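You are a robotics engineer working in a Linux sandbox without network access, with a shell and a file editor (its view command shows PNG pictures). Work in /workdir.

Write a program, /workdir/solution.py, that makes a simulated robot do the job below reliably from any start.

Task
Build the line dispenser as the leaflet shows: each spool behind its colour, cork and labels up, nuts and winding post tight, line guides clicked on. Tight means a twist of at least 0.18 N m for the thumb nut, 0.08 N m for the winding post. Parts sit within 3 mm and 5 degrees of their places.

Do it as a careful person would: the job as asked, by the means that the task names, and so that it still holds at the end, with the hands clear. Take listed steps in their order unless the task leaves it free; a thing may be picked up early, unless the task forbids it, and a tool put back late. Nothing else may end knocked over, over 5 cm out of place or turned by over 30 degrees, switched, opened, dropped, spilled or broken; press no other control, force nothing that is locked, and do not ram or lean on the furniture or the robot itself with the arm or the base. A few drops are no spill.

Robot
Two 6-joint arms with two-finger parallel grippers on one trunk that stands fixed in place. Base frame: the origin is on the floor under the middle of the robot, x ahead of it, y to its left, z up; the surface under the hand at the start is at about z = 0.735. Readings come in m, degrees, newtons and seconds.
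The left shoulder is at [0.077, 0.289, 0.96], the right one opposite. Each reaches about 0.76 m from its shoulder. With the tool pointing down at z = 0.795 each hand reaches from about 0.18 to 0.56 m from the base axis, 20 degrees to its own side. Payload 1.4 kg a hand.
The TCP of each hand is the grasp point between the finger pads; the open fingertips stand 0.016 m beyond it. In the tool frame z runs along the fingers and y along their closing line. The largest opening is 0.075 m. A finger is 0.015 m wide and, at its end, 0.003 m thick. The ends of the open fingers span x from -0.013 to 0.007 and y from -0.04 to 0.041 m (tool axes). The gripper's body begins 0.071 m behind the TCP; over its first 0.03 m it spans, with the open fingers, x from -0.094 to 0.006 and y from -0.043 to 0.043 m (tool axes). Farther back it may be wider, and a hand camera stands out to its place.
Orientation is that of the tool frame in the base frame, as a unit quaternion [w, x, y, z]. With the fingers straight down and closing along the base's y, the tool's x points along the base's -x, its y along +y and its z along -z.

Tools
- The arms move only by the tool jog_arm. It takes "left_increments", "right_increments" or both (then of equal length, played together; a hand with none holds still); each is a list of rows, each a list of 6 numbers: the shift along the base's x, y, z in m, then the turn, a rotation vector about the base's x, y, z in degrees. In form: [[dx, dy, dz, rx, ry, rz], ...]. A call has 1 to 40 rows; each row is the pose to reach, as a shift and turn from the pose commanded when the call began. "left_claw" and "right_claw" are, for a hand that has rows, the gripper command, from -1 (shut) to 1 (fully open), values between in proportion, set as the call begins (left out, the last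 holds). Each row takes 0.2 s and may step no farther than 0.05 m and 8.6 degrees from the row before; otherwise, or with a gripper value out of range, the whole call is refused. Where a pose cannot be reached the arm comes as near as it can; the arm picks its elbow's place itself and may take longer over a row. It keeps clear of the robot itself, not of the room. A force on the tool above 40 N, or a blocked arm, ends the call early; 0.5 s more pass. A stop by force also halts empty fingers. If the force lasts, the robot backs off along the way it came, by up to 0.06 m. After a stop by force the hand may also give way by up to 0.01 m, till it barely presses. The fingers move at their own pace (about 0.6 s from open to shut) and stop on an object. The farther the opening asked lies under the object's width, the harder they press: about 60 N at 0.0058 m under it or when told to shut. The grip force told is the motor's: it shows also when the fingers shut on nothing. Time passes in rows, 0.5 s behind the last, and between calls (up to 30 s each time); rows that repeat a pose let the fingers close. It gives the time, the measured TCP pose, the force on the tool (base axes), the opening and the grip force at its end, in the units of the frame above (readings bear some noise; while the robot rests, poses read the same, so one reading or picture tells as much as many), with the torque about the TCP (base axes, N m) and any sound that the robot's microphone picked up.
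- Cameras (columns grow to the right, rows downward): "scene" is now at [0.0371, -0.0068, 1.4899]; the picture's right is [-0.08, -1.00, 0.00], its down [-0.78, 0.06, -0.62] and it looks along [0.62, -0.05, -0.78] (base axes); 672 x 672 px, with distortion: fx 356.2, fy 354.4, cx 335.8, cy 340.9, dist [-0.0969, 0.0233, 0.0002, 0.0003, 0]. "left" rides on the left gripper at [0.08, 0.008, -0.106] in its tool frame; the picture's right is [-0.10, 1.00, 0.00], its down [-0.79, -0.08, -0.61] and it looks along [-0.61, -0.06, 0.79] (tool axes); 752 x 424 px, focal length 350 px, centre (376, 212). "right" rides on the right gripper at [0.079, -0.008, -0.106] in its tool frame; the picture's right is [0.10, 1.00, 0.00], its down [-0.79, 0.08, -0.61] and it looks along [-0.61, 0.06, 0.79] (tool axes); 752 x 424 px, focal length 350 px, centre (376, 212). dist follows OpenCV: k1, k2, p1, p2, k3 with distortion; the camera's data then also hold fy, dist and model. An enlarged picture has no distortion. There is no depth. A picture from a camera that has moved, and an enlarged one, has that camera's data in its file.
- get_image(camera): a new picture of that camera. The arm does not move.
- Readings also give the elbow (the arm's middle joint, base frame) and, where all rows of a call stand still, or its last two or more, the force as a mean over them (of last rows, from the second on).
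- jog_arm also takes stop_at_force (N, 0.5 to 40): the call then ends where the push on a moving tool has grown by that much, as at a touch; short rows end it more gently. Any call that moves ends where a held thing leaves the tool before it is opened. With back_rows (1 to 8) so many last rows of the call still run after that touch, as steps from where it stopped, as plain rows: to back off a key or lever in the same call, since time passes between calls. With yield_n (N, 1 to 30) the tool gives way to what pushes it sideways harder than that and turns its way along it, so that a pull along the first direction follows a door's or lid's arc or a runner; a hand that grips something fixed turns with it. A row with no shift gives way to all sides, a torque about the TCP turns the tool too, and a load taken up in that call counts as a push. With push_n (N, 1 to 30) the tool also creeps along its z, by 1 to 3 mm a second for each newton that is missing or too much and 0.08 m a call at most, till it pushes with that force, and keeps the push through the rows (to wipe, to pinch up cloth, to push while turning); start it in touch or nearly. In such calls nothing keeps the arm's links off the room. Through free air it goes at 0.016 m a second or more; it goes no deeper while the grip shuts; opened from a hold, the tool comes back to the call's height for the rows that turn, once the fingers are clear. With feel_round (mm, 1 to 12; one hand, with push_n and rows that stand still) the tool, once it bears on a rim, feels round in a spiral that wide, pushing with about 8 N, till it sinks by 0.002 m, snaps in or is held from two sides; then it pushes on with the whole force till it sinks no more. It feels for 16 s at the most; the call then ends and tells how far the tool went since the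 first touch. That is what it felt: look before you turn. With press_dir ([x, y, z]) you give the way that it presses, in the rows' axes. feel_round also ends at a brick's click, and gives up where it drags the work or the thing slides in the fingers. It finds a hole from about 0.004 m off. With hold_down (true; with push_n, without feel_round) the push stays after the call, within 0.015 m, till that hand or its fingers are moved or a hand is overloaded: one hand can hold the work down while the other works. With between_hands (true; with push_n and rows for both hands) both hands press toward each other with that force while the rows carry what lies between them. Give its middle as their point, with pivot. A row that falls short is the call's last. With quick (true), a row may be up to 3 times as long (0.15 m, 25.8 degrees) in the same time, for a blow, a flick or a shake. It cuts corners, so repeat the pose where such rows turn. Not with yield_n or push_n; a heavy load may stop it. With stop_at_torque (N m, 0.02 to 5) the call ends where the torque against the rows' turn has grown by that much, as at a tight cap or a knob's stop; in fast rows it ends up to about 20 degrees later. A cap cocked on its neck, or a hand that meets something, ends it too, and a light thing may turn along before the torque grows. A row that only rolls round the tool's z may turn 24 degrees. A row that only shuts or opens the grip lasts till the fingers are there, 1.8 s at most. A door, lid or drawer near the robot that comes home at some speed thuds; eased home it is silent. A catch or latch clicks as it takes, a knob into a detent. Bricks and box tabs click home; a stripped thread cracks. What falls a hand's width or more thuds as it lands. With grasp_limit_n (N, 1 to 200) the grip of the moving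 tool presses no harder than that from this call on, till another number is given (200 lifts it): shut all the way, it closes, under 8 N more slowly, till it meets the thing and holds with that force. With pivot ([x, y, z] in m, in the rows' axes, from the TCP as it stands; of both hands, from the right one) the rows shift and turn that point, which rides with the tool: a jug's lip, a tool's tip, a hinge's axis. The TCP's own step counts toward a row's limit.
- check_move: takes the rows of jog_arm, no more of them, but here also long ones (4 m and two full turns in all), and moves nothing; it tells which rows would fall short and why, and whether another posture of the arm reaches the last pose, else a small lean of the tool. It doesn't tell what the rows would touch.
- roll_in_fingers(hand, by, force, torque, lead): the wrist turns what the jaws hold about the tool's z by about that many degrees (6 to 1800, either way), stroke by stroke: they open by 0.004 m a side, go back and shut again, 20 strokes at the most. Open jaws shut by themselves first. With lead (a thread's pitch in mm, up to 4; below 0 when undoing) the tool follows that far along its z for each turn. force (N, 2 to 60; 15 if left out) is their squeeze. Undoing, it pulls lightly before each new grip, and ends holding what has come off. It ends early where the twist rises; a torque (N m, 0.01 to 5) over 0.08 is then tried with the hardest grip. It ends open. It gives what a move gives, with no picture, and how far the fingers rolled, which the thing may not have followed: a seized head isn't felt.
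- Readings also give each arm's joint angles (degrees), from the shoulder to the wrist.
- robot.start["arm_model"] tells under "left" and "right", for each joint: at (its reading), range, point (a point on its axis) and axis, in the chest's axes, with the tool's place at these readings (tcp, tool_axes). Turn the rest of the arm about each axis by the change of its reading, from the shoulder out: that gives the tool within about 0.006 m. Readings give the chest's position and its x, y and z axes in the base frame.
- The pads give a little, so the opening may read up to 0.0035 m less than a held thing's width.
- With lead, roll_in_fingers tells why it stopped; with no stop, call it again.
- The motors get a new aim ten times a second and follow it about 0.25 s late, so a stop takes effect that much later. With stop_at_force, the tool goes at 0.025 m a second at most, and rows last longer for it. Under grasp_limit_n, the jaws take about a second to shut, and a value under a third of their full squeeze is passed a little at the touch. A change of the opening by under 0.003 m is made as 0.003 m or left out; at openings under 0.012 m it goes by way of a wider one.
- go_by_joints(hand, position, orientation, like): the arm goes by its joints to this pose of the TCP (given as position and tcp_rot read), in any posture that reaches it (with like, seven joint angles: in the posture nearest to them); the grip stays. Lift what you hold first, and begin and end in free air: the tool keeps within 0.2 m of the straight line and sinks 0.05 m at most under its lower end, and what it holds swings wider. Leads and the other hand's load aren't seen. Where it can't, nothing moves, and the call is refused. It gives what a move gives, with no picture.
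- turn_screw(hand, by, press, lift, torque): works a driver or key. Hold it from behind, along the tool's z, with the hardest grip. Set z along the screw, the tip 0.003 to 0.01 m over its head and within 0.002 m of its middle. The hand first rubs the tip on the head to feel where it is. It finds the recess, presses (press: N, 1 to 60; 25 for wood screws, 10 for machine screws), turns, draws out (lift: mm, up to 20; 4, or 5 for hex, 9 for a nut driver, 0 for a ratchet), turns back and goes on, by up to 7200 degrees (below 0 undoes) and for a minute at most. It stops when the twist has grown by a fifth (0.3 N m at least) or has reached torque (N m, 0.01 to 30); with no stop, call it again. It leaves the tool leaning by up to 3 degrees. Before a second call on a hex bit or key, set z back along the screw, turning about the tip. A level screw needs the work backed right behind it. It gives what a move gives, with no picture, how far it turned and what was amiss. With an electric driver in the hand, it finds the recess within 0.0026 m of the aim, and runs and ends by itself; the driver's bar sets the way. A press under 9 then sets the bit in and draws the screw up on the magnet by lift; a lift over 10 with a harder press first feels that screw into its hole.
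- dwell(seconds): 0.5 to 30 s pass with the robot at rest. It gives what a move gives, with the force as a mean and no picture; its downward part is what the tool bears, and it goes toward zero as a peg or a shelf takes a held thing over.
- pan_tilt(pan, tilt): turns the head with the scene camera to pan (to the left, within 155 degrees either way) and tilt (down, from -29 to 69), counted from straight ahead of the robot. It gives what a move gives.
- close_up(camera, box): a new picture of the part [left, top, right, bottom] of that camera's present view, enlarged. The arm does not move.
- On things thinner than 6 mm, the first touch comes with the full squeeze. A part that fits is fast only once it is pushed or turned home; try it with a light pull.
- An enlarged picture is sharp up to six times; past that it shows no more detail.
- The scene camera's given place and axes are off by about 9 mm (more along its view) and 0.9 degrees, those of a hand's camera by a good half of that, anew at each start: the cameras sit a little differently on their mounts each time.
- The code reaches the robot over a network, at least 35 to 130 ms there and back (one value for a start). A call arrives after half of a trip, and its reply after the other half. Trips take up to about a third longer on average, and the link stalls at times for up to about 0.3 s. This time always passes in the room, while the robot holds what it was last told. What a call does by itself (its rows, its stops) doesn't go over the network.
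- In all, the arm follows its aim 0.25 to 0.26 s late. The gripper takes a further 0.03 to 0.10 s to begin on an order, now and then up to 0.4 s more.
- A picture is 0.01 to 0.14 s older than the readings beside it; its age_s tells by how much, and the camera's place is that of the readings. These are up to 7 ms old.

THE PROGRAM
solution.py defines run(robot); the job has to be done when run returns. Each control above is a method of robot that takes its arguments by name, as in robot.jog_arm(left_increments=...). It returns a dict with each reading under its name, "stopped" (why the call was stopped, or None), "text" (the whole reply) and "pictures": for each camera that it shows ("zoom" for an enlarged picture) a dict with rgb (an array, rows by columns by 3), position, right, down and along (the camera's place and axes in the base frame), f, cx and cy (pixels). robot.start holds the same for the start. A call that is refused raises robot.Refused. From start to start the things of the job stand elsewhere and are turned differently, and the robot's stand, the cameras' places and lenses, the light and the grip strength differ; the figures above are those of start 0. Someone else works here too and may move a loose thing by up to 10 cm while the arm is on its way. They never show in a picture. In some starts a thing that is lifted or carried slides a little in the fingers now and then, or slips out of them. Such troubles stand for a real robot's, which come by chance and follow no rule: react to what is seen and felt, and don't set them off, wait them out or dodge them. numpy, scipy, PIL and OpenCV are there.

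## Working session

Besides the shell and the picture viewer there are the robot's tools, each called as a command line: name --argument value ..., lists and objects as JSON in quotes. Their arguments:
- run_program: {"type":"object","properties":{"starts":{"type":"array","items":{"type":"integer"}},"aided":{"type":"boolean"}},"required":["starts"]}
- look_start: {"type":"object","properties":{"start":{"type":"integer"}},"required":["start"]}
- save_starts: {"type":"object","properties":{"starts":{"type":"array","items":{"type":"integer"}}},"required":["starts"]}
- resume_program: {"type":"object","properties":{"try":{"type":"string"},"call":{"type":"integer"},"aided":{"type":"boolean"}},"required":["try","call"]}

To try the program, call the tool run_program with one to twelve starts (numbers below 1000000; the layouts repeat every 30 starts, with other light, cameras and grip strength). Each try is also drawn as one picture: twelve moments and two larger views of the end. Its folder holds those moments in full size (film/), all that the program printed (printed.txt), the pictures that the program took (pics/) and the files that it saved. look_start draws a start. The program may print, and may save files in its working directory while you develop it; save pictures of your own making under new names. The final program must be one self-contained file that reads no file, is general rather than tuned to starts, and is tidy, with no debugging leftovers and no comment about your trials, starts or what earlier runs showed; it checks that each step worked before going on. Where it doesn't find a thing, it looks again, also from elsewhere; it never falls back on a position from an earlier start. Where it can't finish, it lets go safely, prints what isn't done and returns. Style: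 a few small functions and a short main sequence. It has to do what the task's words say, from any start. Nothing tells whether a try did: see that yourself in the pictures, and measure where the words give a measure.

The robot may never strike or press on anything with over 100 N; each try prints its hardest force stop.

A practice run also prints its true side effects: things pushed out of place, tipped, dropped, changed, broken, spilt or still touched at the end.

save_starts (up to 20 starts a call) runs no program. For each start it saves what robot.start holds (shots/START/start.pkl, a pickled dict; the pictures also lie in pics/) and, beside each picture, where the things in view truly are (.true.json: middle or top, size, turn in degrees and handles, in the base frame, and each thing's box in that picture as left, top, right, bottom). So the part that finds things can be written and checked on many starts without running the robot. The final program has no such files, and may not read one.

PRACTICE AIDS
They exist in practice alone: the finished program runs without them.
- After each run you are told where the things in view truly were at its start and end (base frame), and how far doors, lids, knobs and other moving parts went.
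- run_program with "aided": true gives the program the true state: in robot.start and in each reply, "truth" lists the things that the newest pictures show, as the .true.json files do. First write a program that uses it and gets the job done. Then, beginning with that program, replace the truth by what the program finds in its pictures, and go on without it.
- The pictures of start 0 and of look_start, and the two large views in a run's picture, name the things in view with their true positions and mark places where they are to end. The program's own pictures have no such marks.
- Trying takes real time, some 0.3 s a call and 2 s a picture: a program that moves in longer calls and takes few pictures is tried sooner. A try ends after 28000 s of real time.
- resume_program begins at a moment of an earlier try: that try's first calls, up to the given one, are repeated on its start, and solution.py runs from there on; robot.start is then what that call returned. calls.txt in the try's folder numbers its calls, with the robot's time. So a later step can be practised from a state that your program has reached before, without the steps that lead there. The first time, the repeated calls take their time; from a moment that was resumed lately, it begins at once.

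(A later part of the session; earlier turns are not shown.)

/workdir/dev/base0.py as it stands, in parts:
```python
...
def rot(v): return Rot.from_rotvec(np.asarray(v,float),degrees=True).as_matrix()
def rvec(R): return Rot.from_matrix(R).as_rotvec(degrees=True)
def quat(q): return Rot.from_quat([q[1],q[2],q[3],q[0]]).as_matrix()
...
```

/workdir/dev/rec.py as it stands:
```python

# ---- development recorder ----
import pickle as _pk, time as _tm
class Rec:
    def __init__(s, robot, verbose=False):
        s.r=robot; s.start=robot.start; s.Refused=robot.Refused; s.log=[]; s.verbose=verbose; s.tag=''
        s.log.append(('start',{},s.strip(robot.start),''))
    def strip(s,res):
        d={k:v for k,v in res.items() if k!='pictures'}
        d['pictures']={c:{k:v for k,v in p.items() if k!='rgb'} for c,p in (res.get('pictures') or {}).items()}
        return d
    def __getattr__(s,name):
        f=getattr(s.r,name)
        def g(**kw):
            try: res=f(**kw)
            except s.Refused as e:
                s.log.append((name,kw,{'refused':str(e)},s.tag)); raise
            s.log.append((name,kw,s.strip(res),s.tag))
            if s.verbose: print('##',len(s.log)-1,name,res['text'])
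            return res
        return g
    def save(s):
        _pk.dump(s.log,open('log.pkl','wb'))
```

View /workdir/pics/a.png

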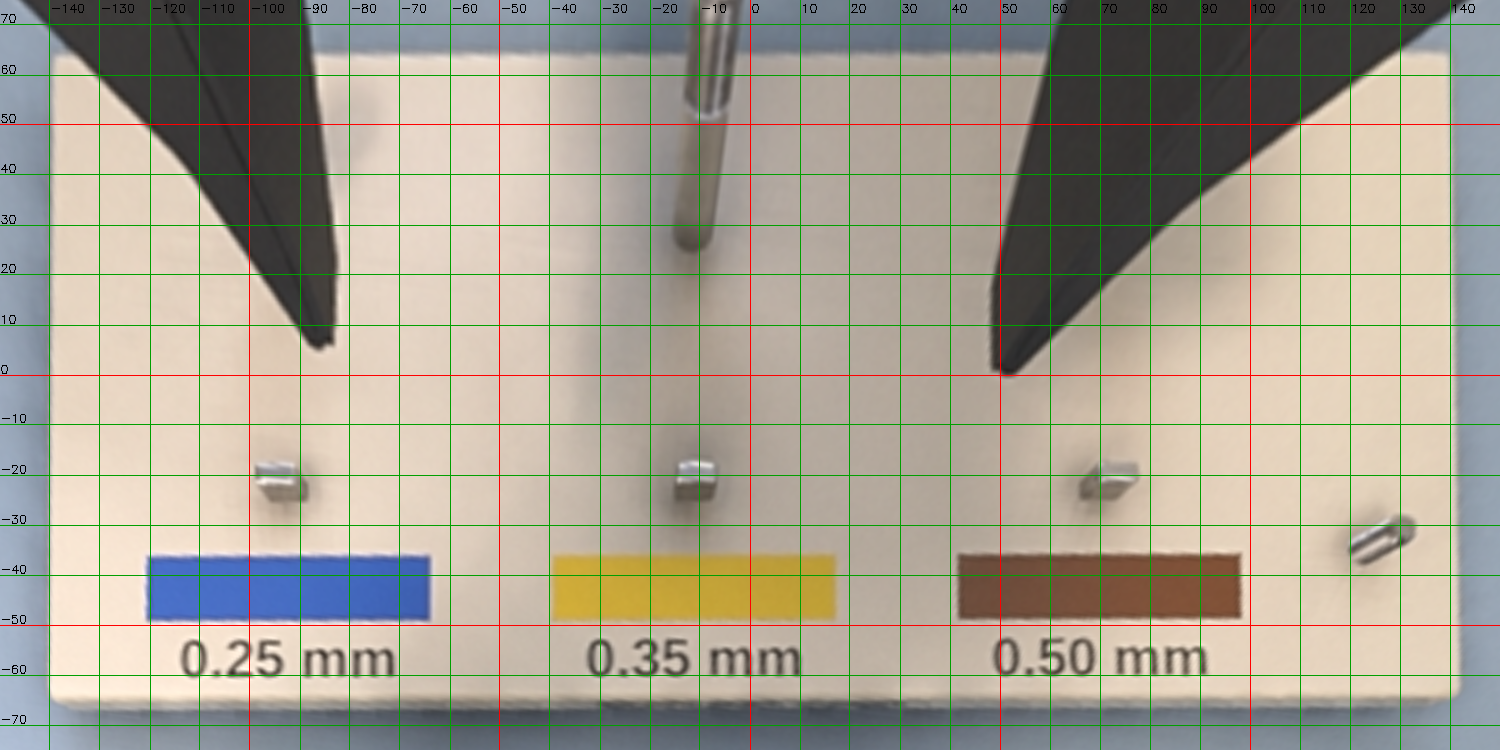

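```bash
cd /workdir/dev; cat > kin.py <<'E'
class Chain:
    """Kinematics of one arm, from the model that the robot gives."""
    def __init__(s, start, side):
        m = start['arm_model'][side]
        use = [0, 1, 3, 4, 5, 6]
        s.at = np.array(m['at'])[use]
        s.lo, s.hi = np.array(m['range'])[use].T
        s.pt = np.array(m['point'])[use] + start['chest position']
        s.ax = np.array(m['axis'])[use]
        s.ax /= np.linalg.norm(s.ax, axis=1)[:, None]
        s.p0 = np.array(m['tcp']) + start['chest position']
        s.R0 = Rot.from_matrix(np.array(m['tool_axes']).T).as_matrix()
    def fk(s, q):
        R, t = np.eye(3), np.zeros(3)
        pts, axs = [], []
        for a, c, d in zip(s.ax, s.pt, q - s.at):
            pts.append(R @ c + t); axs.append(R @ a)
            Rj = cv2.Rodrigues(a * np.radians(d))[0]
            t = R @ (c - Rj @ c) + t
            R = R @ Rj
        p = R @ s.p0 + t
        axs, pts = np.array(axs), np.array(pts)
        J = np.vstack([np.cross(axs, p - pts).T, axs.T])
        return p, R @ s.R0, J, pts, axs
    def ik(s, p, R, q, clip=False):
        q = q.copy()
        for _ in range(40):
            pp, RR, J = s.fk(q)[:3]
            e = np.r_[p - pp, np.radians(rvec(R @ RR.T))]
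            if np.abs(e).max() < 1e-6: break
            dq = np.degrees(np.linalg.solve(J.T @ J + 1e-6 * np.eye(6), J.T @ e))
            q += dq / max(1, np.abs(dq).max() / 15)
            if clip: q = np.clip(q, s.lo, s.hi)
        return q
E
cat > f1.py <<'E'
exec(open('base0.py').read()); exec(open('kin.py').read())
import pickle
np.set_printoptions(precision=2,suppress=True,linewidth=200)
log=pickle.load(open('../runs/004_start10/log.pkl','rb'))
st=log[0][2]; ch=Chain(st,'left')
pc=np.array(st['left_position']); Rc=quat(st['left_tcp_rot'])
for i,(n,kw,r,_) in enumerate(log):
    if 'left_increments' in kw:
        row=np.array(kw['left_increments'][-1]); pc=pc+row[:3]; Rc=rot(row[3:])@Rc
        q=np.array(r['left_joint angles'])[[0,1,3,4,5,6]]
        p=np.array(r['left_position']); R=quat(r['left_tcp_rot'])
        pp,RR,J=ch.fk(q)[:3]
        qm=ch.ik(p,R,q); qc=ch.ik(pc,Rc,q)
        tau=J.T@np.r_[r['left_wrist_force'],r['left_wrist_torque']]
        if i<45 or i%2: print(i,'fkerr',(pp-p)*1e3,'qm',qm,'qc-qm',qc-qm,'tau',tau)
E
python3 f1.py; python3 - <<'E'
import json,collections
c=collections.Counter()
for s in range(30):
    for t in json.load(open(f'/workdir/shots/{s}/pics/000_scene.true.json'))['things']: c[(t['name'],tuple(t['size']),tuple(t['foot_top_z']))]+=1
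print(c)
E
```

```text
1 fkerr [ 0.32 -0.07  0.26] qm [28.71 42.63 56.59 79.01 89.5  -0.6 ] qc-qm [ 0.36  1.65 -1.94  2.07  0.5   0.62] tau [ 0.38  0.83  1.71  1.4  -0.09 -0.05]
2 fkerr [0.3  0.59 0.21] qm [28.91 44.44 54.18 81.91 89.75 -0.06] qc-qm [ 0.51  1.53 -1.53  1.27  0.72  0.7 ] tau [-0.32  0.88  1.99  1.69  0.08 -0.07]
3 fkerr [ 0.01  0.3  -0.11] qm [29.02 44.39 54.14 82.06 89.97  0.06] qc-qm [ 0.57  1.41 -1.03  0.3   0.76  0.67] tau [-0.29  0.27  0.84  0.8   0.09 -0.07]
4 fkerr [ 0.33 -0.08  0.41] qm [29.1  44.51 54.   81.89 90.14  0.02] qc-qm [ 0.54  1.19 -0.39 -0.5   0.63  0.66] tau [-0.32  0.2   0.6   0.61  0.13 -0.08]
6 fkerr [ 0.3  -0.31  0.37] qm [29.01 63.27 36.43 80.04 90.26 25.91] qc-qm [-0.1   1.41 -1.92  1.31  0.17  2.15] tau [ 0.27  1.34  1.92  1.73 -0.   -0.21]
7 fkerr [-0.23 -0.3  -0.12] qm [28.88 63.97 35.32 80.98 90.25 28.65] qc-qm [-0.5  -0.61  0.91  0.24 -0.1   1.01] tau [ 0.14 -0.84 -1.26 -1.18 -0.11  0.07]
9 fkerr [ 0.49 -0.09  0.31] qm [30.21 64.45 40.56 76.48 90.15  3.25] qc-qm [ 0.36 -0.42  0.11 -0.65  0.02 -2.14] tau [-0.37 -1.45 -1.73 -1.3   0.1   0.05]
10 fkerr [0.4  0.24 0.3 ] qm [30.94 64.46 40.53 75.29 90.16 -0.85] qc-qm [ 0.37 -0.52 -0.11 -0.61 -0.19 -1.29] tau [-0.26 -0.39 -0.43 -0.3   0.07 -0.  ]
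12 fkerr [-0.04 -0.2  -0.17] qm [30.89 46.16 82.83 33.6  90.35 -1.12] qc-qm [-0.1  -2.01  1.51 -3.33 -0.36 -0.13] tau [ 0.04 -0.54 -1.84 -1.41  0.01 -0.04]
13 fkerr [ 0.31  0.24 -0.59] qm [30.75 44.51 84.62 29.24 90.34 -0.61] qc-qm [-0.45 -1.75  1.01 -1.47 -0.6   0.56] tau [ 0.32 -0.59 -1.87 -1.36 -0.09 -0.04]
15 fkerr [0.47 0.16 0.21] qm [28.64 50.77 54.88 54.1  90.29 26.38] qc-qm [-0.56  1.67 -1.44  2.89 -0.26  2.2 ] tau [ 0.55  1.1   2.14  1.8  -0.14 -0.15]
16 fkerr [-0.42 -0.12 -0.13] qm [28.1  54.79 51.78 59.77 90.13 29.12] qc-qm [-0.58  1.26 -0.97  1.51 -1.05  0.59] tau [ 0.45  2.12  2.66  1.86 -0.03 -0.19]
18 fkerr [0.56 0.1  0.04] qm [ 27.87  42.83  81.85  58.64  90.36 -32.28] qc-qm [ 0.06 -1.51  0.48 -0.68  0.88 -2.57] tau [-0.09 -0.31 -1.58 -1.34 -0.   -0.15]
19 fkerr [ 0.45 -0.41 -0.11] qm [ 27.8   39.97  82.44  57.2   90.54 -37.61] qc-qm [-0.03 -1.45  0.76 -0.69  0.22 -1.19] tau [ 0.39 -0.92 -2.02 -1.37 -0.14 -0.09]
21 fkerr [ 0.45 -0.09  0.38] qm [ 27.73  39.83  82.96  56.71  90.53 -38.03] qc-qm [-0.05 -1.01 -0.24 -0.    0.23 -0.86] tau [-0.13 -0.33 -0.99 -0.76  0.06 -0.05]
22 fkerr [0.3  0.04 0.12] qm [ 27.64  39.74  83.14  56.62  90.53 -38.28] qc-qm [-0.06 -0.63 -0.92  0.29  0.23 -0.72] tau [ 0.06  0.31  0.23  0.05 -0.09  0.08]
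23 fkerr [ 0.37 -0.13  0.12] qm [ 27.62  39.83  83.    56.78  90.54 -38.29] qc-qm [-0.14 -0.42 -1.29  0.33  0.22 -0.79] tau [-0.02  0.17  0.36  0.25 -0.02  0.05]
24 fkerr [ 0.52 -0.07 -0.13] qm [ 27.53  39.82  82.61  56.72  90.5  -38.48] qc-qm [-0.13 -0.11 -1.41  0.6   0.26 -0.69] tau [ 0.25  0.7   1.14  0.69 -0.2   0.15]
25 fkerr [ 0.28 -0.21 -0.13] qm [ 27.52  39.81  82.32  56.66  90.58 -38.5 ] qc-qm [-0.22  0.19 -1.63  0.87  0.18 -0.77] tau [-0.09  0.9   1.39  0.8  -0.12  0.15]
26 fkerr [ 0.27  0.04 -0.27] qm [ 27.53  39.88  81.57  56.89  90.53 -38.4 ] qc-qm [-0.31  0.42 -1.39  0.86  0.22 -0.96] tau [ 0.22  0.94  1.47  0.85 -0.2   0.2 ]
27 fkerr [-0.27 -0.13 -0.18] qm [ 27.51  39.83  81.28  56.88  90.61 -38.67] qc-qm [-0.38  0.78 -1.62  1.08  0.14 -0.78] tau [ 0.07  0.9   1.62  1.02 -0.14  0.15]
28 fkerr [ 0.18  0.01 -0.09] qm [ 27.41  39.81  80.72  57.24  90.47 -38.93] qc-qm [-0.38  1.1  -1.58  0.94  0.28 -0.61] tau [-0.05  0.83  1.61  1.06 -0.07  0.16]
29 fkerr [ 0.09 -0.69 -0.01] qm [ 27.45  39.76  80.73  57.15  90.57 -38.8 ] qc-qm [-0.32  0.85 -1.07  0.81  0.17 -0.65] tau [ 0.19  0.62  1.34  0.93 -0.15  0.17]
30 fkerr [-0.31 -0.29 -0.01] qm [ 27.47  39.89  80.53  57.23  90.58 -38.77] qc-qm [-0.26  0.42 -0.34  0.51  0.17 -0.58] tau [-0.12 -0.27 -0.01  0.14  0.03  0.06]
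31 fkerr [ 0.06 -0.29 -0.15] qm [ 27.5   39.9   80.48  57.27  90.58 -38.75] qc-qm [-0.19  0.1   0.22  0.26  0.18 -0.52] tau [-0.19 -0.08 -0.58 -0.53  0.04 -0.  ]
32 fkerr [ 0.26 -0.09 -0.05] qm [ 27.53  39.89  80.52  57.23  90.58 -38.72] qc-qm [-0.13 -0.18  0.68  0.09  0.18 -0.46] tau [ 0.21 -0.74 -1.36 -0.9  -0.03 -0.07]
33 fkerr [ 0.44 -0.17 -0.11] qm [ 27.52  39.92  81.05  57.36  90.53 -38.82] qc-qm [-0.03 -0.52  0.66 -0.25  0.23 -0.27] tau [ 0.14 -0.69 -1.4  -0.93 -0.01 -0.12]
34 fkerr [ 0.48 -0.48  0.47] qm [ 27.59  39.77  81.69  57.12  90.55 -38.75] qc-qm [-0.01 -0.65  0.53 -0.21  0.21 -0.24] tau [-0.01 -0.67 -1.43 -0.97  0.01 -0.12]
35 fkerr [ 0.17 -0.03  0.15] qm [ 27.64  39.8   82.15  56.96  90.59 -38.7 ] qc-qm [ 0.04 -0.98  0.56 -0.25  0.18 -0.2 ] tau [ 0.28 -0.35 -1.42 -1.16 -0.09 -0.15]
36 fkerr [-0.07 -0.04  0.02] qm [ 27.69  39.8   82.7   56.88  90.52 -38.64] qc-qm [ 0.08 -1.28  0.5  -0.37  0.25 -0.17] tau [-0.02 -0.04 -1.1  -1.04 -0.04 -0.11]
37 fkerr [ 0.32 -0.3   0.05] qm [ 27.59  39.8   82.83  56.75  90.52 -38.75] qc-qm [ 0.   -1.43  0.63 -0.35  0.24 -0.24] tau [ 0.39 -0.71 -1.62 -1.13 -0.14 -0.11]
38 fkerr [0.27 0.06 0.07] qm [ 27.53  39.74  83.12  56.52  90.52 -38.8 ] qc-qm [-0.12 -1.52  0.6  -0.22  0.24 -0.36] tau [ 0.54 -0.61 -1.98 -1.52 -0.22 -0.15]
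39 fkerr [ 0.01 -0.18 -0.42] qm [ 27.49  39.43  83.58  56.37  90.52 -38.84] qc-qm [-0.26 -1.36  0.4  -0.18  0.23 -0.5 ] tau [ 0.09 -0.09 -1.5  -1.39 -0.04 -0.14]
40 fkerr [0.52 0.09 0.21] qm [ 27.45  39.31  83.81  56.26  90.52 -38.73] qc-qm [-0.4  -1.39  0.42 -0.18  0.23 -0.8 ] tau [ 0.29 -0.32 -1.92 -1.64 -0.16 -0.11]
41 fkerr [0.62 0.17 0.14] qm [ 27.33  39.18  84.03  56.17  90.51 -39.01] qc-qm [-0.46 -1.41  0.45 -0.19  0.23 -0.7 ] tau [ 0.71 -0.53 -1.66 -1.26 -0.29 -0.06]
42 fkerr [0.45 0.26 0.29] qm [ 27.23  38.93  84.47  55.97  90.51 -39.11] qc-qm [-0.54 -1.31  0.26 -0.09  0.22 -0.78] tau [ 0.57 -0.41 -1.5  -1.18 -0.23 -0.07]
43 fkerr [ 0.58 -0.04  0.42] qm [ 26.99  38.9   84.5   55.97  90.51 -39.19] qc-qm [-0.48 -1.43  0.47 -0.2   0.22 -0.88] tau [ 0.06 -0.22 -1.42 -1.2  -0.03 -0.11]
44 fkerr [ 0.44  0.15 -0.04] qm [ 26.81  38.79  84.66  55.92  90.51 -39.52] qc-qm [-0.49 -1.47  0.56 -0.24  0.21 -0.73] tau [ 0.37 -0.39 -1.51 -1.2  -0.16 -0.07]
45 fkerr [ 0.44  0.15 -0.04] qm [ 26.81  38.79  84.66  55.92  90.51 -39.52] qc-qm [-0.3  -1.32  0.32 -0.14  0.22 -0.54] tau [ 0.12 -0.71 -1.7  -1.2  -0.02 -0.1 ]
47 fkerr [ 0.43 -0.02  0.2 ] qm [ 26.88  38.8   84.64  55.93  90.51 -39.45] qc-qm [-0.01 -1.04 -0.16  0.05  0.23 -0.25] tau [ 0.14  0.18 -0.69 -0.76 -0.05 -0.08]
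49 fkerr [0.63 0.09 0.1 ] qm [ 27.11  38.76  84.69  55.93  90.51 -39.38] qc-qm [ 0.12 -0.7  -0.71  0.26  0.24  0.04] tau [ 0.09  0.09 -0.36 -0.39 -0.04 -0.11]
51 fkerr [ 0.43 -0.3   0.05] qm [ 27.19  38.77  84.67  55.93  90.51 -39.31] qc-qm [ 0.4  -0.4  -1.2   0.47  0.25  0.32] tau [-0.43  0.58  0.65  0.26  0.1  -0.01]
53 fkerr [ 0.36 -0.22  0.22] qm [ 27.34  38.78  84.51  55.96  90.62 -39.15] qc-qm [ 0.43 -0.36 -1.48  0.83  0.15  0.35] tau [-0.19  0.92  1.22  0.64 -0.03  0.01]
55 fkerr [ 0.47 -0.01  0.11] qm [ 27.33  38.74  83.93  56.36  90.48 -39.26] qc-qm [ 0.44 -0.53 -1.27  1.    0.29  0.46] tau [-0.37  0.78  0.82  0.29  0.08 -0.06]
57 fkerr [ 0.16  0.64 -0.23] qm [ 27.35  38.66  83.66  56.84  90.49 -39.24] qc-qm [ 0.42 -0.65 -1.37  1.11  0.28  0.43] tau [-0.27  0.91  1.01  0.39  0.02 -0.  ]
59 fkerr [ 0.31 -0.26  0.2 ] qm [ 27.35  38.6   83.3   57.47  90.51 -39.23] qc-qm [ 0.41 -0.79 -1.39  1.05  0.25  0.43] tau [-0.38  1.1   0.88  0.14  0.07 -0.05]
61 fkerr [ 0.45 -0.08  0.24] qm [ 27.38  38.6   83.12  57.66  90.51 -39.2 ] qc-qm [ 0.38 -0.78 -1.21  0.86  0.25  0.4 ] tau [-0.27  0.71  0.62  0.14  0.06 -0.05]
63 fkerr [0.43 0.03 0.29] qm [ 27.43  38.59  83.14  57.51  90.62 -39.15] qc-qm [ 0.33 -0.59 -0.85  0.43  0.15  0.35] tau [ 0.09 -0.   -0.33 -0.33 -0.07 -0.07]
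65 fkerr [0.6  0.03 0.23] qm [ 27.45  38.65  83.04  57.55  90.62 -39.14] qc-qm [ 0.32 -0.44 -0.38 -0.19  0.15  0.34] tau [ 0.02  0.41  0.31  0.08 -0.08 -0.02]
67 fkerr [0.76 0.37 0.47] qm [ 27.48  38.71  83.    57.08  90.57 -39.11] qc-qm [ 0.29 -0.3   0.03 -0.29  0.2   0.31] tau [ 0.13 -0.23 -0.63 -0.42 -0.04 -0.11]
Counter({('thumb nut', (0.027, 0.027, 0.016), (0.739, 0.755)): 90, ('line guide', (0.018, 0.014, 0.033), (0.739, 0.772)): 90, ('brake disc', (0.037, 0.037, 0.01), (0.735, 0.745)): 86, ('suture spool', (0.052, 0.052, 0.028), (0.735, 0.763)): 86, ('dispenser base', (0.28, 0.13, 0.068), (0.735, 0.803)): 30, ('winding post', (0.02, 0.02, 0.062), (0.739, 0.801)): 30, ('fittings tray', (0.24, 0.2, 0.01), (0.735, 0.745)): 29})
```

```bash
cd /workdir/dev; cat > base1.py <<'E'
import numpy as np, cv2
from scipy.spatial.transform import Rotation as Rot
np.set_printoptions(precision=2, suppress=True, linewidth=160)
DOWN=np.diag([-1.,1,-1])
def rot(v): return cv2.Rodrigues(np.radians(np.asarray(v,float)))[0]
def rvec(R): return Rot.from_matrix(R).as_rotvec(degrees=True)
def quat(q): return Rot.from_quat([q[1],q[2],q[3],q[0]]).as_matrix()
norm=np.linalg.norm
E
cat kin.py >> base1.py; cat >> base1.py <<'E'
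PLAY=np.array([0.48,1.3,1.0,0.6,0.65,0.6])
class Arm:
    def __init__(s,robot,side):
        s.robot=robot; s.side=side; s.ch=Chain(robot.start,side)
        s.sh=s.ch.pt[0][:2]
        s.take(robot.start)
        s.pc,s.Rc=s.p.copy(),s.R.copy()
        s.bias=np.zeros(6)
    def take(s,r):
        s.last=r
        s.p=np.array(r[s.side+'_position']); s.R=quat(r[s.side+'_tcp_rot'])
        s.q=s.ch.ik(s.p,s.R,np.delete(r[s.side+'_joint angles'],2))
        s.F=np.array(r[s.side+'_wrist_force']); s.Tq=np.array(r[s.side+'_wrist_torque']); s.w=r[s.side+'_width']
        return r
    def rows(s,rows,claw=None,**kw):
        kw[s.side+'_increments']=[[float(v) for v in r] for r in rows]
        if claw is not None: kw[s.side+'_claw']=float(claw)
        r=s.take(s.robot.jog_arm(**kw))
        s.pc=s.pc+np.array(rows[-1][:3]); s.Rc=rot(rows[-1][3:])@s.Rc
        return r
    def shift(s,d,w=(0,0,0),step=0.03,hold=0,**kw):
        d=np.asarray(d,float); w=np.asarray(w,float)
        n=int(max(1,np.ceil(norm(d)/step),np.ceil(norm(w)/7)))
        return s.rows([np.r_[d,w]*min(1,(i+1)/n) for i in range(n+hold)],**kw)
    def goto(s,p,R,tol=0.002,n=4,step=0.03,**kw):
        s.hist=[]
        for i in range(n):
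            qt=s.ch.ik(np.array(p),R,s.q)
            dq=qt-s.q; q0=s.q.copy()
            way=np.sign(dq)*(np.abs(dq)>[.04,.04,.05,.08,.1,.2])
            qc=qt+s.bias+way*PLAY
            pc,Rc=s.ch.fk(qc)[:2]
            r=s.shift(pc-s.pc,rvec(Rc@s.Rc.T),step=step,hold=2,**kw)
            seen=qc-s.q-way*PLAY
            s.bias=np.where(way!=0,s.bias+0.8*(seen-s.bias),s.bias)
            s.hist.append(norm(s.p-p)*1e3)
            if norm(s.p-p)<tol and norm(rvec(R@s.R.T))<0.5+tol*200: break
        return r
    def ori(s,p,roll=0,tilt=0,side=0):
        az=np.degrees(np.arctan2(p[1]-s.sh[1],p[0]-s.sh[0]))
        return rot([0,0,az])@rot([0,-tilt,0])@rot([side,0,0])@rot([0,0,roll])@DOWN
    def ok(s,p,R,m=3):
        q=s.ch.ik(np.array(p),R,np.array([s.q[0],40,80,50,90,0.]))
        pp,RR=s.ch.fk(q)[:2]
        return norm(pp-p)<1e-3 and np.all(q>s.ch.lo+m) and np.all(q<s.ch.hi-m) and q[2]>25
E
cat > e2.py <<'E'
def run(robot):
    robot=Rec(robot)
    try: main(robot)
    finally: robot.save()
def main(robot):
    rng=np.random.default_rng(int(abs(robot.start['left_position'][0])*1e4))
    A={k:Arm(robot,k) for k in('left','right')}
    def park(a):
        sg=1 if a.side=='left' else -1
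        p=np.array([0.24,0.50*sg,0.96]); a.goto(p,a.ori(p),n=1)
    for a in A.values(): park(a)
    robot.pan_tilt(pan=0,tilt=58)
    r=robot.get_image(camera='scene'); T=r['truth']; T=T['things'] if isinstance(T,dict) else T
    for box in ([40,150,360,470],[312,150,632,470]): robot.close_up(camera='scene',box=box)
    get=lambda n:[np.array(t['centre']) for t in T if t['name']==n]
    b=get('dispenser base')[0]
    for a in A.values():
        k=0
        for it in range(3000):
            az=np.degrees(np.arctan2(*(b[:2]-a.sh)[::-1]))+rng.uniform(-22,22)
            rad=norm(b[:2]-a.sh)+rng.uniform(-0.22,0.06)
            p=np.r_[a.sh+rad*np.array([np.cos(np.radians(az)),np.sin(np.radians(az))]),rng.uniform(0.85,0.92)]
            R=a.ori(p,rng.uniform(-85,85),rng.choice([0,0,rng.uniform(0,35)]),rng.choice([0,0,rng.uniform(-15,15)]))
            if rad<0.25 or p[0]<0.22 or not a.ok(p,R): continue
            d=R.T@(np.r_[b[:2],0.747]-p)-[0.08,0,-0.106]
            al=np.array([-0.61,0,0.79]); dn=np.array([-0.79,0,-0.61])
            u,v=d[1]/(d@al),d@dn/(d@al)
            if d@al<0.1 or abs(u)>0.25 or not -0.4<v<-0.05: continue
            a.goto(p,R,tol=0.0006,n=6); 
            robot.tag='plate'; robot.get_image(camera=a.side); k+=1
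            print(a.side,np.array(a.hist).round(1),a.bias)
            if k in (3,7):
                for d in ([0,0.004,0],[0,0,0],[0,-0.004,0],[0,0,0],[0.004,0,0.004],[0,0,0]):
                    a.goto(p+d,R,tol=0.0006,n=5); print('   ',np.array(a.hist).round(1))
                    if not any(d): robot.tag='plate2'; robot.get_image(camera=a.side)
            if k>=12: break
        names=['brake disc','suture spool'] if a.side=='left' else ['thumb nut','line guide','winding post']
        for n in names:
            for c in get(n):
                for tilt in range(0,45,5):
                    p=np.r_[c[:2],c[2]+0.055+(0.02 if a.side=='right' and n!='winding post' else 0)]
                    R=a.ori(p,0,tilt)
                    p=p-R[:,2]*0.005
                    if a.ok(p,R) and a.ok(np.r_[p[:2],0.87],a.ori(p,0,tilt+10)):
                        a.goto(np.r_[p[:2],0.87],a.ori(p,0,tilt+10),n=1); a.goto(p,R,n=2)
                        robot.tag=n; robot.get_image(camera=a.side)
                        a.goto(np.r_[p[:2],0.87],a.ori(p,0,tilt+10),n=1)
                        break
        park(a)
E
cat base1.py rec.py e2.py > ../solution.py
```

```text
(no output)
```

run_program --starts '[9]' --aided true

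```text
start 9: the program ran to its end; ended at 433 s after 354 calls; force stops 0; side effects: none; picture: runs/005_start9/film.png
truly, at the start (base frame, m): dispenser base middle [0.497, 0.045, 0.769], turned -88.0 degrees; brake disc middle [0.627, -0.074, 0.74], turned -98.0 degrees; suture spool middle [0.54, 0.329, 0.749], turned -106.0 degrees; brake disc middle [0.547, 0.414, 0.74], turned 177.0 degrees; suture spool middle [0.583, 0.241, 0.749], turned -64.0 degrees; brake disc middle [0.665, 0.056, 0.74], turned -173.0 degrees; suture spool middle [0.41, 0.252, 0.749], turned -52.0 degrees; thumb nut middle [0.496, -0.213, 0.747], turned 3.0 degrees; line guide middle [0.406, -0.217, 0.755], turned -79.0 degrees; thumb nut middle [0.499, -0.283, 0.747], turned 3.0 degrees; line guide middle [0.408, -0.269, 0.755], turned -99.0 degrees; thumb nut middle [0.502, -0.353, 0.747], turned 3.0 degrees; line guide middle [0.411, -0.321, 0.755], turned -82.0 degrees; winding post middle [0.418, -0.372, 0.77], turned 3.0 degrees; fittings tray middle [0.449, -0.29, 0.74], turned -87.0 degrees
truly, at the end (base frame, m): dispenser base middle [0.497, 0.045, 0.769], turned -88.0 degrees; brake disc middle [0.627, -0.074, 0.74], turned -98.0 degrees; suture spool middle [0.54, 0.329, 0.749], turned -106.0 degrees; brake disc middle [0.547, 0.49, 0.74], turned 175.0 degrees; suture spool middle [0.583, 0.241, 0.749], turned -64.0 degrees; brake disc middle [0.665, 0.056, 0.74], turned -173.0 degrees; suture spool middle [0.41, 0.252, 0.749], turned -52.0 degrees; thumb nut middle [0.496, -0.213, 0.747], turned 3.0 degrees; line guide middle [0.406, -0.217, 0.755], turned -79.0 degrees; thumb nut middle [0.499, -0.283, 0.747], turned 3.0 degrees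; line guide middle [0.408, -0.269, 0.755], turned -99.0 degrees; thumb nut middle [0.502, -0.353, 0.747], turned 3.0 degrees; line guide middle [0.411, -0.321, 0.755], turned -82.0 degrees; winding post middle [0.418, -0.372, 0.77], turned 3.0 degrees; fittings tray middle [0.449, -0.29, 0.74], turned -87.0 degrees
left [16.5 14.4  3.5  3.3  2.7  1.9] [ 0.31  0.08 -0.67  0.18  0.12 -0.02]
left [2.1 1.2 0.6] [ 0.02 -0.12 -0.14 -0.1  -0.14  0.06]
left [5.  0.6 2.1 0.6 1.7 4.4] [-0.28 -0.58  0.28 -0.04 -0.4  -0.28]
    [4.6 2.6 4.3 6.4 4. ]
    [4.  3.  3.5 5.7 6. ]
    [5.8 5.4 5.9 5.1 6.4]
    [5.2 4.7 2.1 3.1 4.3]
    [2.2 3.7 4.8 4.6 3.3]
    [4.9 3.9 4.4 4.4 7.8]
left [5.4 3.  5.  2.6 3.  6.8] [-0.18 -0.24 -0.65  0.22 -0.11  0.34]
left [3.4 0.3] [-0.07 -0.36 -0.03 -0.18  0.08  0.03]
left [3.  2.6 2.8 5.3 3.5 2.8] [-0.09  0.02 -0.57 -0.03  0.07  0.01]
left [4.7 3.7 2.2 2.  3.3 1.4] [ 0.18  0.12 -0.31  0.18  0.4   0.42]
    [1.6 0.7 1.1 3.3 2.3]
    [2.2 1.8 2.9 3.2 0.7]
    [0.3]
    [2.9 3.9 2.8 2.7 3.7]
    [4.2 3.6 2.7 1.6 2.5]
    [2.5 1.7 2.6 2.3 4.8]
left [2.6 1.8 4.2 3.  3.5 2.1] [-0.15 -0.4  -0.05 -0.07 -0.02 -0.07]
left [2.  3.7 3.2 4.9 7.1 4.3] [ 0.14 -0.42  0.64 -0.32  0.22  0.01]
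left [6.9 5.5 3.1 3.1 3.6 5.1] [ 0.13 -0.08  0.27 -0.17 -0.04  0.1 ]
left [ 3.   4.   3.2  2.2  9.4 10.3] [ 0.24  0.14 -0.04  0.07  0.03  0.15]
left [7.1 8.1 3.8 5.1 3.3 3.6] [-0.17 -0.24 -0.02 -0.2   0.28  0.16]
right [15.4  2.8  8.7  5.7  4.9  2.3] [-0.04  0.05 -0.35  0.04 -0.02 -0.21]
right [3.3 5.1 3.1 1.8 2.8 2.2] [ 0.08 -0.04 -0.22  0.07  0.02 -0.24]
right [1.5 3.3 1.8 5.7 8.7 4.3] [ 0.04 -0.18 -0.19  0.02  0.1  -0.16]
    [1.6 4.3 2.5 2.7 3.9]
    [2.8 6.8 5.2 2.6 2.8]
    [1.5 2.6 3.1 1.6 2.3]
    [5.1 5.8 3.  3.8 4. ]
    [4.1 3.  2.4 2.  3.2]
    [5.6 2.3 5.9 3.8 2.9]
right [4.1 5.6 4.4 2.5 5.2 6.7] [ 0.17 -0.2  -0.24 -0.14 -0.16 -0.04]
right [5.9 5.4 5.4 2.9 4.4 4.7] [ 0.41 -0.45  0.86 -0.54 -0.03  0.16]
right [6.2 3.1 6.1 5.9 3.5 3. ] [-0.03 -0.07 -0.2  -0.3   0.05  0.24]
right [4.9 5.7 5.5 6.5 2.6 5.1] [-0.04 -0.53 -0.42  0.24 -0.17 -0.19]
    [1.3 0.8 0.6]
    [6.7 5.6 3.6 6.6 8.4]
    [3.4 2.7 2.9 2.1 3.7]
    [3.5 2.  4.  2.3 1.2]
    [2.8 2.4 3.5 5.6 5. ]
    [4.3 3.3 4.5 2.6 5.3]
right [4.2 1.3 2.4 4.  3.5 2.5] [-0.1   0.14 -0.79 -0.13  0.16  0.01]
right [5.4 2.  3.7 9.8 6.5 4.5] [-0.37 -0.26 -0.68  0.05 -0.29 -0.3 ]
right [6.3 4.4 4.8 2.9 9.1 7.4] [-0.09 -0.01 -1.49  0.37  0.01  0.14]
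right [7.  2.5 4.4 3.5 2.4 3.3] [-0.22  0.25 -0.32 -0.51 -0.03  0.16]
right [4.6 5.3 3.1 3.  1.3 2.4] [-0.26  0.37 -0.5  -0.22  0.11  0.13]
```

```bash
cd /workdir/dev; cat > f2.py <<'E'
exec(open('base1.py').read())
import pickle,sys
log=pickle.load(open(sys.argv[1]+'/log.pkl','rb'))
st=log[0][2]
out={}
for side in('left','right'):
    ch=Chain(st,side)
    pc=np.array(st[side+'_position']); Rc=quat(st[side+'_tcp_rot'])
    D=[]
    for i,(n,kw,r,_) in enumerate(log):
        if side+'_increments' in kw:
            row=np.array(kw[side+'_increments'][-1]); pc=pc+row[:3]; Rc=rot(row[3:])@Rc
            q=np.delete(r[side+'_joint angles'],2)
            p=np.array(r[side+'_position']); R=quat(r[side+'_tcp_rot'])
            qm=ch.ik(p,R,q); qc=ch.ik(pc,Rc,q)
            D.append(np.r_[i,qm,qc,r[side+'_wrist_force'],r[side+'_wrist_torque'],len(kw[side+'_increments']),q])
    out[side]=np.array(D)
pickle.dump(out,open('jd.pkl','wb'))
D=out['left']
for k in range(8,48):
    print(int(D[k,0]),' | '.join(f"{D[k,1+j]-D[k-1,1+j]:6.2f} {D[k,7+j]-D[k,1+j]:5.2f}" for j in range(6)),D[k,13:16])
# scatter plots
W=300
img=np.full((2*W,6*W,3),255,np.uint8)
for r,side in enumerate(out):
    D=out[side]
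    for j in range(6):
        dq=np.diff(D[:,1+j]); lag=(D[:,7+j]-D[:,1+j])[1:]
        ox,oy=j*W+W//2,r*W+W//2
        for g in(-2,-1,0,1,2):
            cv2.line(img,(j*W,oy+g*60),(j*W+W-4,oy+g*60),(200,200,200)); 
        cv2.line(img,(ox,r*W),(ox,r*W+W),(200,200,200))
        for a,b in zip(dq,lag):
            cv2.circle(img,(int(ox+np.tanh(a/1.0)*140),int(oy-b*60)),2,(0,0,200),-1)
cv2.imwrite('../pics/a.png',img)
E
python3 f2.py ../runs/005_start9
```

```text
15   0.01 -0.43 |  -0.22 -1.23 |   1.02  0.47 |  -0.69 -0.36 |  -0.03 -0.83 |   0.12  0.04 [ 5.1 -1.9 -0.4]
16  -0.07 -0.47 |   0.30  1.14 |  -0.78 -1.06 |   0.67  0.44 |  -0.17 -0.78 |  -0.08  0.12 [-7.   2.2 -1.7]
18 -17.98 -0.74 | -51.90 -1.45 |  66.73  1.72 | -35.23 -0.97 | -16.62 -1.12 |   3.97  0.11 [ 3.4 -1.3  1.1]
19  -0.20 -0.77 |  -0.05 -0.13 |   0.94  1.46 |  -0.53 -0.66 |  -0.29 -1.10 |  -0.67 -0.86 [ 0.8 -0.1  2.7]
20  -0.34 -0.51 |   0.02 -0.14 |  -0.12 -0.48 |   0.64  0.11 |   0.15 -0.64 |   0.14 -0.29 [-2.2 -0.9 -1.2]
21   0.40  0.25 |   0.05 -0.20 |  -0.04  0.59 |  -0.33 -1.07 |  -0.16 -1.13 |  -0.11 -0.19 [1.5 1.1 0.5]
22  -0.32 -0.52 |  -0.42 -1.08 |   0.30  1.29 |   0.06 -0.58 |   0.08 -0.58 |   0.03 -0.22 [ 3.5 -0.9  0.8]
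23   0.43  0.14 |   1.28  0.54 |  -0.15 -0.73 |  -0.64 -0.54 |  -0.20 -1.04 |   0.03 -0.25 [-3.2  0.6 -0.8]
25  -1.69 -0.17 |  -1.86 -0.99 |   0.05  0.19 |   0.85  0.53 |  -0.47 -0.77 |  -1.10 -0.58 [ 2.1 -1.  -0.8]
26   0.67  0.60 |   1.40  0.93 |  -0.03 -0.78 |  -0.13  0.04 |   0.03  0.73 |   0.21  0.64 [-3.1  1.1 -1. ]
27  -0.31 -0.10 |  -1.25 -0.82 |  -0.20 -0.63 |   0.25  0.39 |   0.17  0.76 |  -0.02  0.13 [ 0.6 -0.1 -2.4]
28   0.58  0.47 |   2.04  0.34 |   0.15  1.34 |  -0.17 -0.75 |  -0.10  0.27 |  -0.09  0.23 [-1.1  1.   1.1]
29  -0.66 -0.10 |  -2.03 -1.27 |  -0.04  0.37 |   0.10 -0.22 |   0.18  0.74 |  -0.01  0.23 [ 1.6 -0.6 -1.7]
30   1.27  0.67 |   1.75  0.23 |  -0.04  0.39 |  -0.56 -0.57 |   0.13  0.89 |   0.94  0.72 [-3.6  1.   1.4]
31  -0.37 -0.01 |  -1.77 -1.36 |   0.42  0.97 |  -0.03  0.81 |   0.55  0.46 |  -0.00  0.20 [ 4.3 -0.3  0.4]
32   0.62  0.54 |   0.96  0.93 |   0.02 -1.34 |   0.06  0.93 |  -0.24 -0.92 |   0.02  0.18 [-3.5  1.1 -1.5]
33  -0.87  0.16 |  -0.78 -1.00 |  -0.87 -0.78 |   0.69  0.37 |  -0.42 -0.64 |  -0.05  0.23 [ 1.2 -0.5 -2.6]
34   0.79  0.74 |   1.36  0.76 |   0.79  0.83 |  -0.40 -0.86 |   0.07  0.80 |   0.01  0.22 [0.5 0.5 1.5]
36   0.83  0.51 |  -1.60 -0.75 |  -0.45 -1.00 |  -0.71 -0.56 |   0.45  0.77 |   0.96  0.68 [-0.3  0.3 -1.2]
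37  -0.68  0.01 |   1.84  0.76 |   0.09  0.99 |   0.79  0.07 |  -0.06  0.19 |  -0.05  0.11 [-0.5 -1.4  0.8]
38   0.94  0.35 |  -1.95 -0.61 |  -0.04  0.04 |  -0.45 -1.09 |   0.08  0.11 |   0.14 -0.03 [ 1.2  0.4 -0.4]
39  -0.82 -0.21 |   2.09  0.75 |   0.07  0.97 |   0.03 -0.58 |  -0.15  0.26 |  -0.21  0.18 [ 0.8 -1.2  1.6]
40   0.70  0.28 |  -2.19 -0.49 |  -0.06  0.01 |  -0.37 -0.80 |   0.18  0.73 |   0.15  0.03 [ 2.7  0.  -1.2]
41  -0.95 -0.89 |   1.63  1.33 |   0.38  0.67 |   0.69  0.23 |  -0.13 -0.74 |  -0.30 -1.09 [-0.1 -0.1  1. ]
42  -0.87 -0.25 |  -0.45 -1.26 |  -0.43 -1.14 |  -0.39 -0.67 |   0.05 -0.94 |  -1.15 -0.40 [ 0.1 -0.6 -2.7]
43   1.06  0.13 |  -0.38 -0.96 |   0.48  0.49 |  -0.08  0.83 |  -0.08 -1.05 |   0.71  0.55 [4.2 0.8 0.5]
44  -0.79 -0.42 |   0.76  1.10 |  -0.12 -1.67 |   0.06  1.06 |  -0.35 -0.83 |  -0.14 -0.02 [-3.4  0.4 -2. ]
45   0.27  0.52 |  -1.06 -0.82 |  -0.59 -1.26 |   0.79  0.51 |   0.00  0.61 |  -0.06  0.04 [-0.6 -0.3 -3.2]
47  -0.35 -0.16 |   1.51  1.28 |  -1.14 -1.34 |   0.44  0.68 |   0.12  0.61 |  -0.03 -0.05 [-3.8  0.1 -0.4]
48   0.80  0.23 |  -0.74 -0.89 |  -0.20 -0.13 |   0.19 -0.06 |   0.07 -0.09 |   0.08 -0.13 [ 0.6  1.2 -1.1]
49  -0.95 -0.19 |   1.04  0.96 |   0.51  0.36 |  -0.42 -0.23 |  -0.14  0.05 |  -0.05 -0.08 [ 0.7 -1.   2.1]
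50   0.53  0.59 |  -1.18 -1.00 |  -0.68 -1.21 |   0.47  0.74 |  -0.03  0.08 |  -0.06 -0.02 [-0.3  0.8 -2.5]
51  -0.36 -0.08 |   1.04  0.96 |   0.47  0.62 |  -0.14 -0.45 |   0.05  0.68 |  -0.01 -0.01 [-0.4  0.2  1.7]
52   0.99  0.23 |  -2.02 -0.60 |   1.53  0.52 |  -0.66 -0.81 |   0.17  0.61 |   0.21 -0.10 [3.2 0.9 0.5]
53  -0.71 -0.50 |   1.64  1.11 |   0.05 -1.63 |  -0.70 -0.40 |  -0.10  0.01 |  -0.15  0.05 [-3.5  0.  -1.1]
54   0.39  0.16 |  -1.30 -0.75 |  -0.44 -1.32 |   0.48  0.60 |   0.08 -0.06 |   0.11 -0.06 [-0.9  0.5 -2. ]
55  -0.79 -0.24 |   0.85  1.47 |   0.69  0.20 |  -0.21 -0.50 |  -0.02 -0.04 |  -0.06 -0.00 [-1.  -0.8  0.6]
56   0.76  0.37 |  -1.32 -0.01 |  -0.91 -1.22 |   0.21 -0.05 |   0.08 -0.12 |   0.01 -0.02 [ 0.3  0.4 -2.2]
58  17.32  0.45 |  53.39  1.87 | -77.60 -1.65 |  45.96  0.88 |  18.99  0.56 |  46.98  1.09 [-7.3  4.7 -1.5]
59  -0.28  0.28 |  -0.03 -1.10 |  -0.63 -1.29 |   0.51  0.53 |  -0.18  0.03 |   0.77  0.72 [ 2.1  0.1 -1.2]
```

View /workdir/pics/a.png

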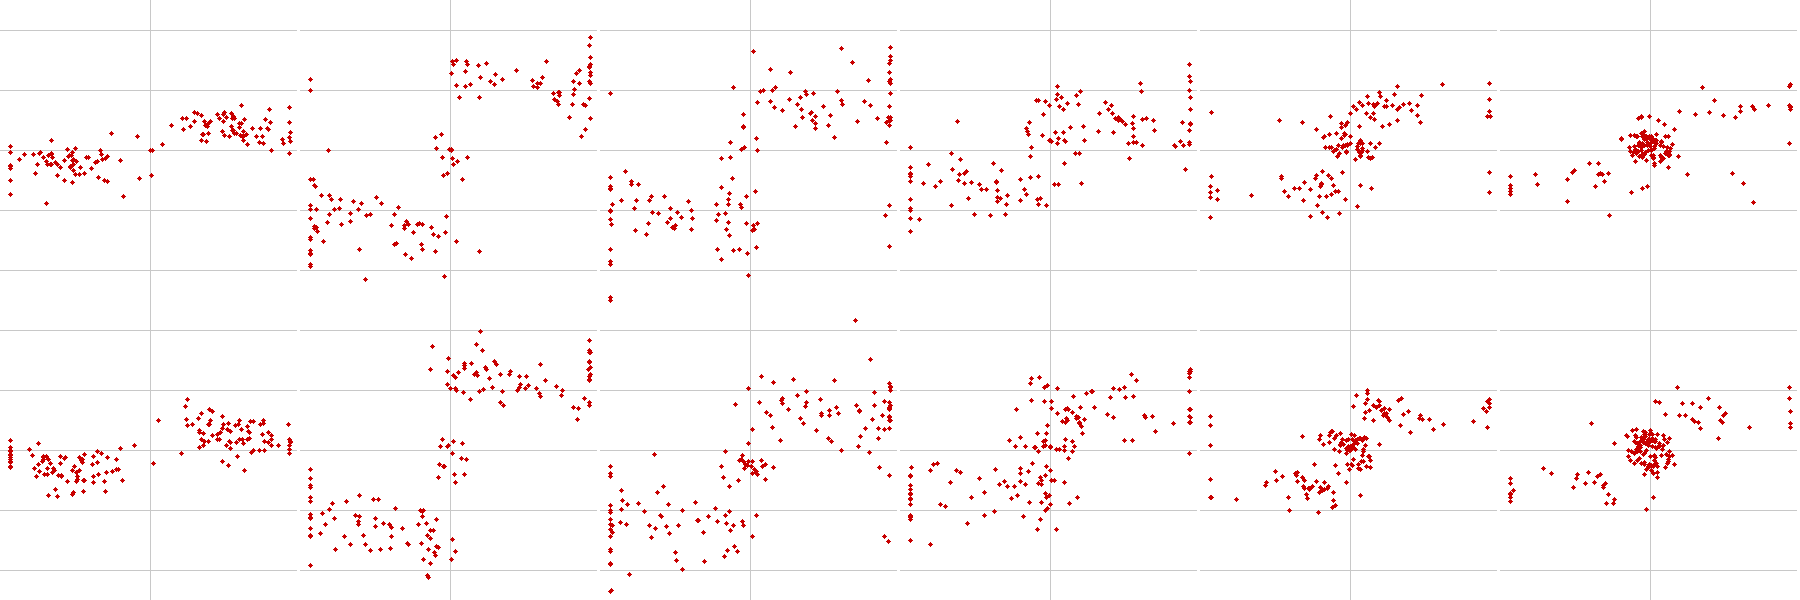

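```bash
cd /workdir/dev; cat > e3.py <<'E'
def run(robot):
    robot=Rec(robot)
    try: main(robot)
    finally: robot.save()
def main(robot):
    a=Arm(robot,'right')
    p=np.array([0.36,-0.1,0.86]); a.goto(p,a.ori(p,20),n=1)
    qc=a.ch.ik(a.pc,a.Rc,a.q)
    def cmd(q,n=1,hold=0):
        pc,Rc=a.ch.fk(q)[:2]; d=np.r_[pc-a.pc,rvec(Rc@a.Rc.T)]
        a.rows([d*min(1,(i+1)/n) for i in range(n+hold)])
    for j,st in ((0,.1),(1,.2),(2,.2),(3,.2)):
        for sg in (1,-1):
            out=[]; q0=a.q.copy()
            for i in range(18):
                qc[j]+=sg*st; cmd(qc); out.append(qc[j]-a.q[j])
            print(j,sg,np.array(out),a.q-q0)
    print('hold')
    for i in range(4):
        cmd(qc,5); print(qc-a.q,a.p*1000)
    for i in range(3):
        a.take(robot.dwell(seconds=2)); print(qc-a.q,a.p*1000)
    for n in (1,3,6,12):
        out=[]
        for sg in (1,-1,1,-1):
            qc+=sg*np.array([1.5,3.5,-3.5,2,2,2]); cmd(qc,n,1); out.append(qc-a.q)
        print(n,*out)
E
cat base1.py rec.py e3.py > ../solution.py
```

```text
(no output)
```

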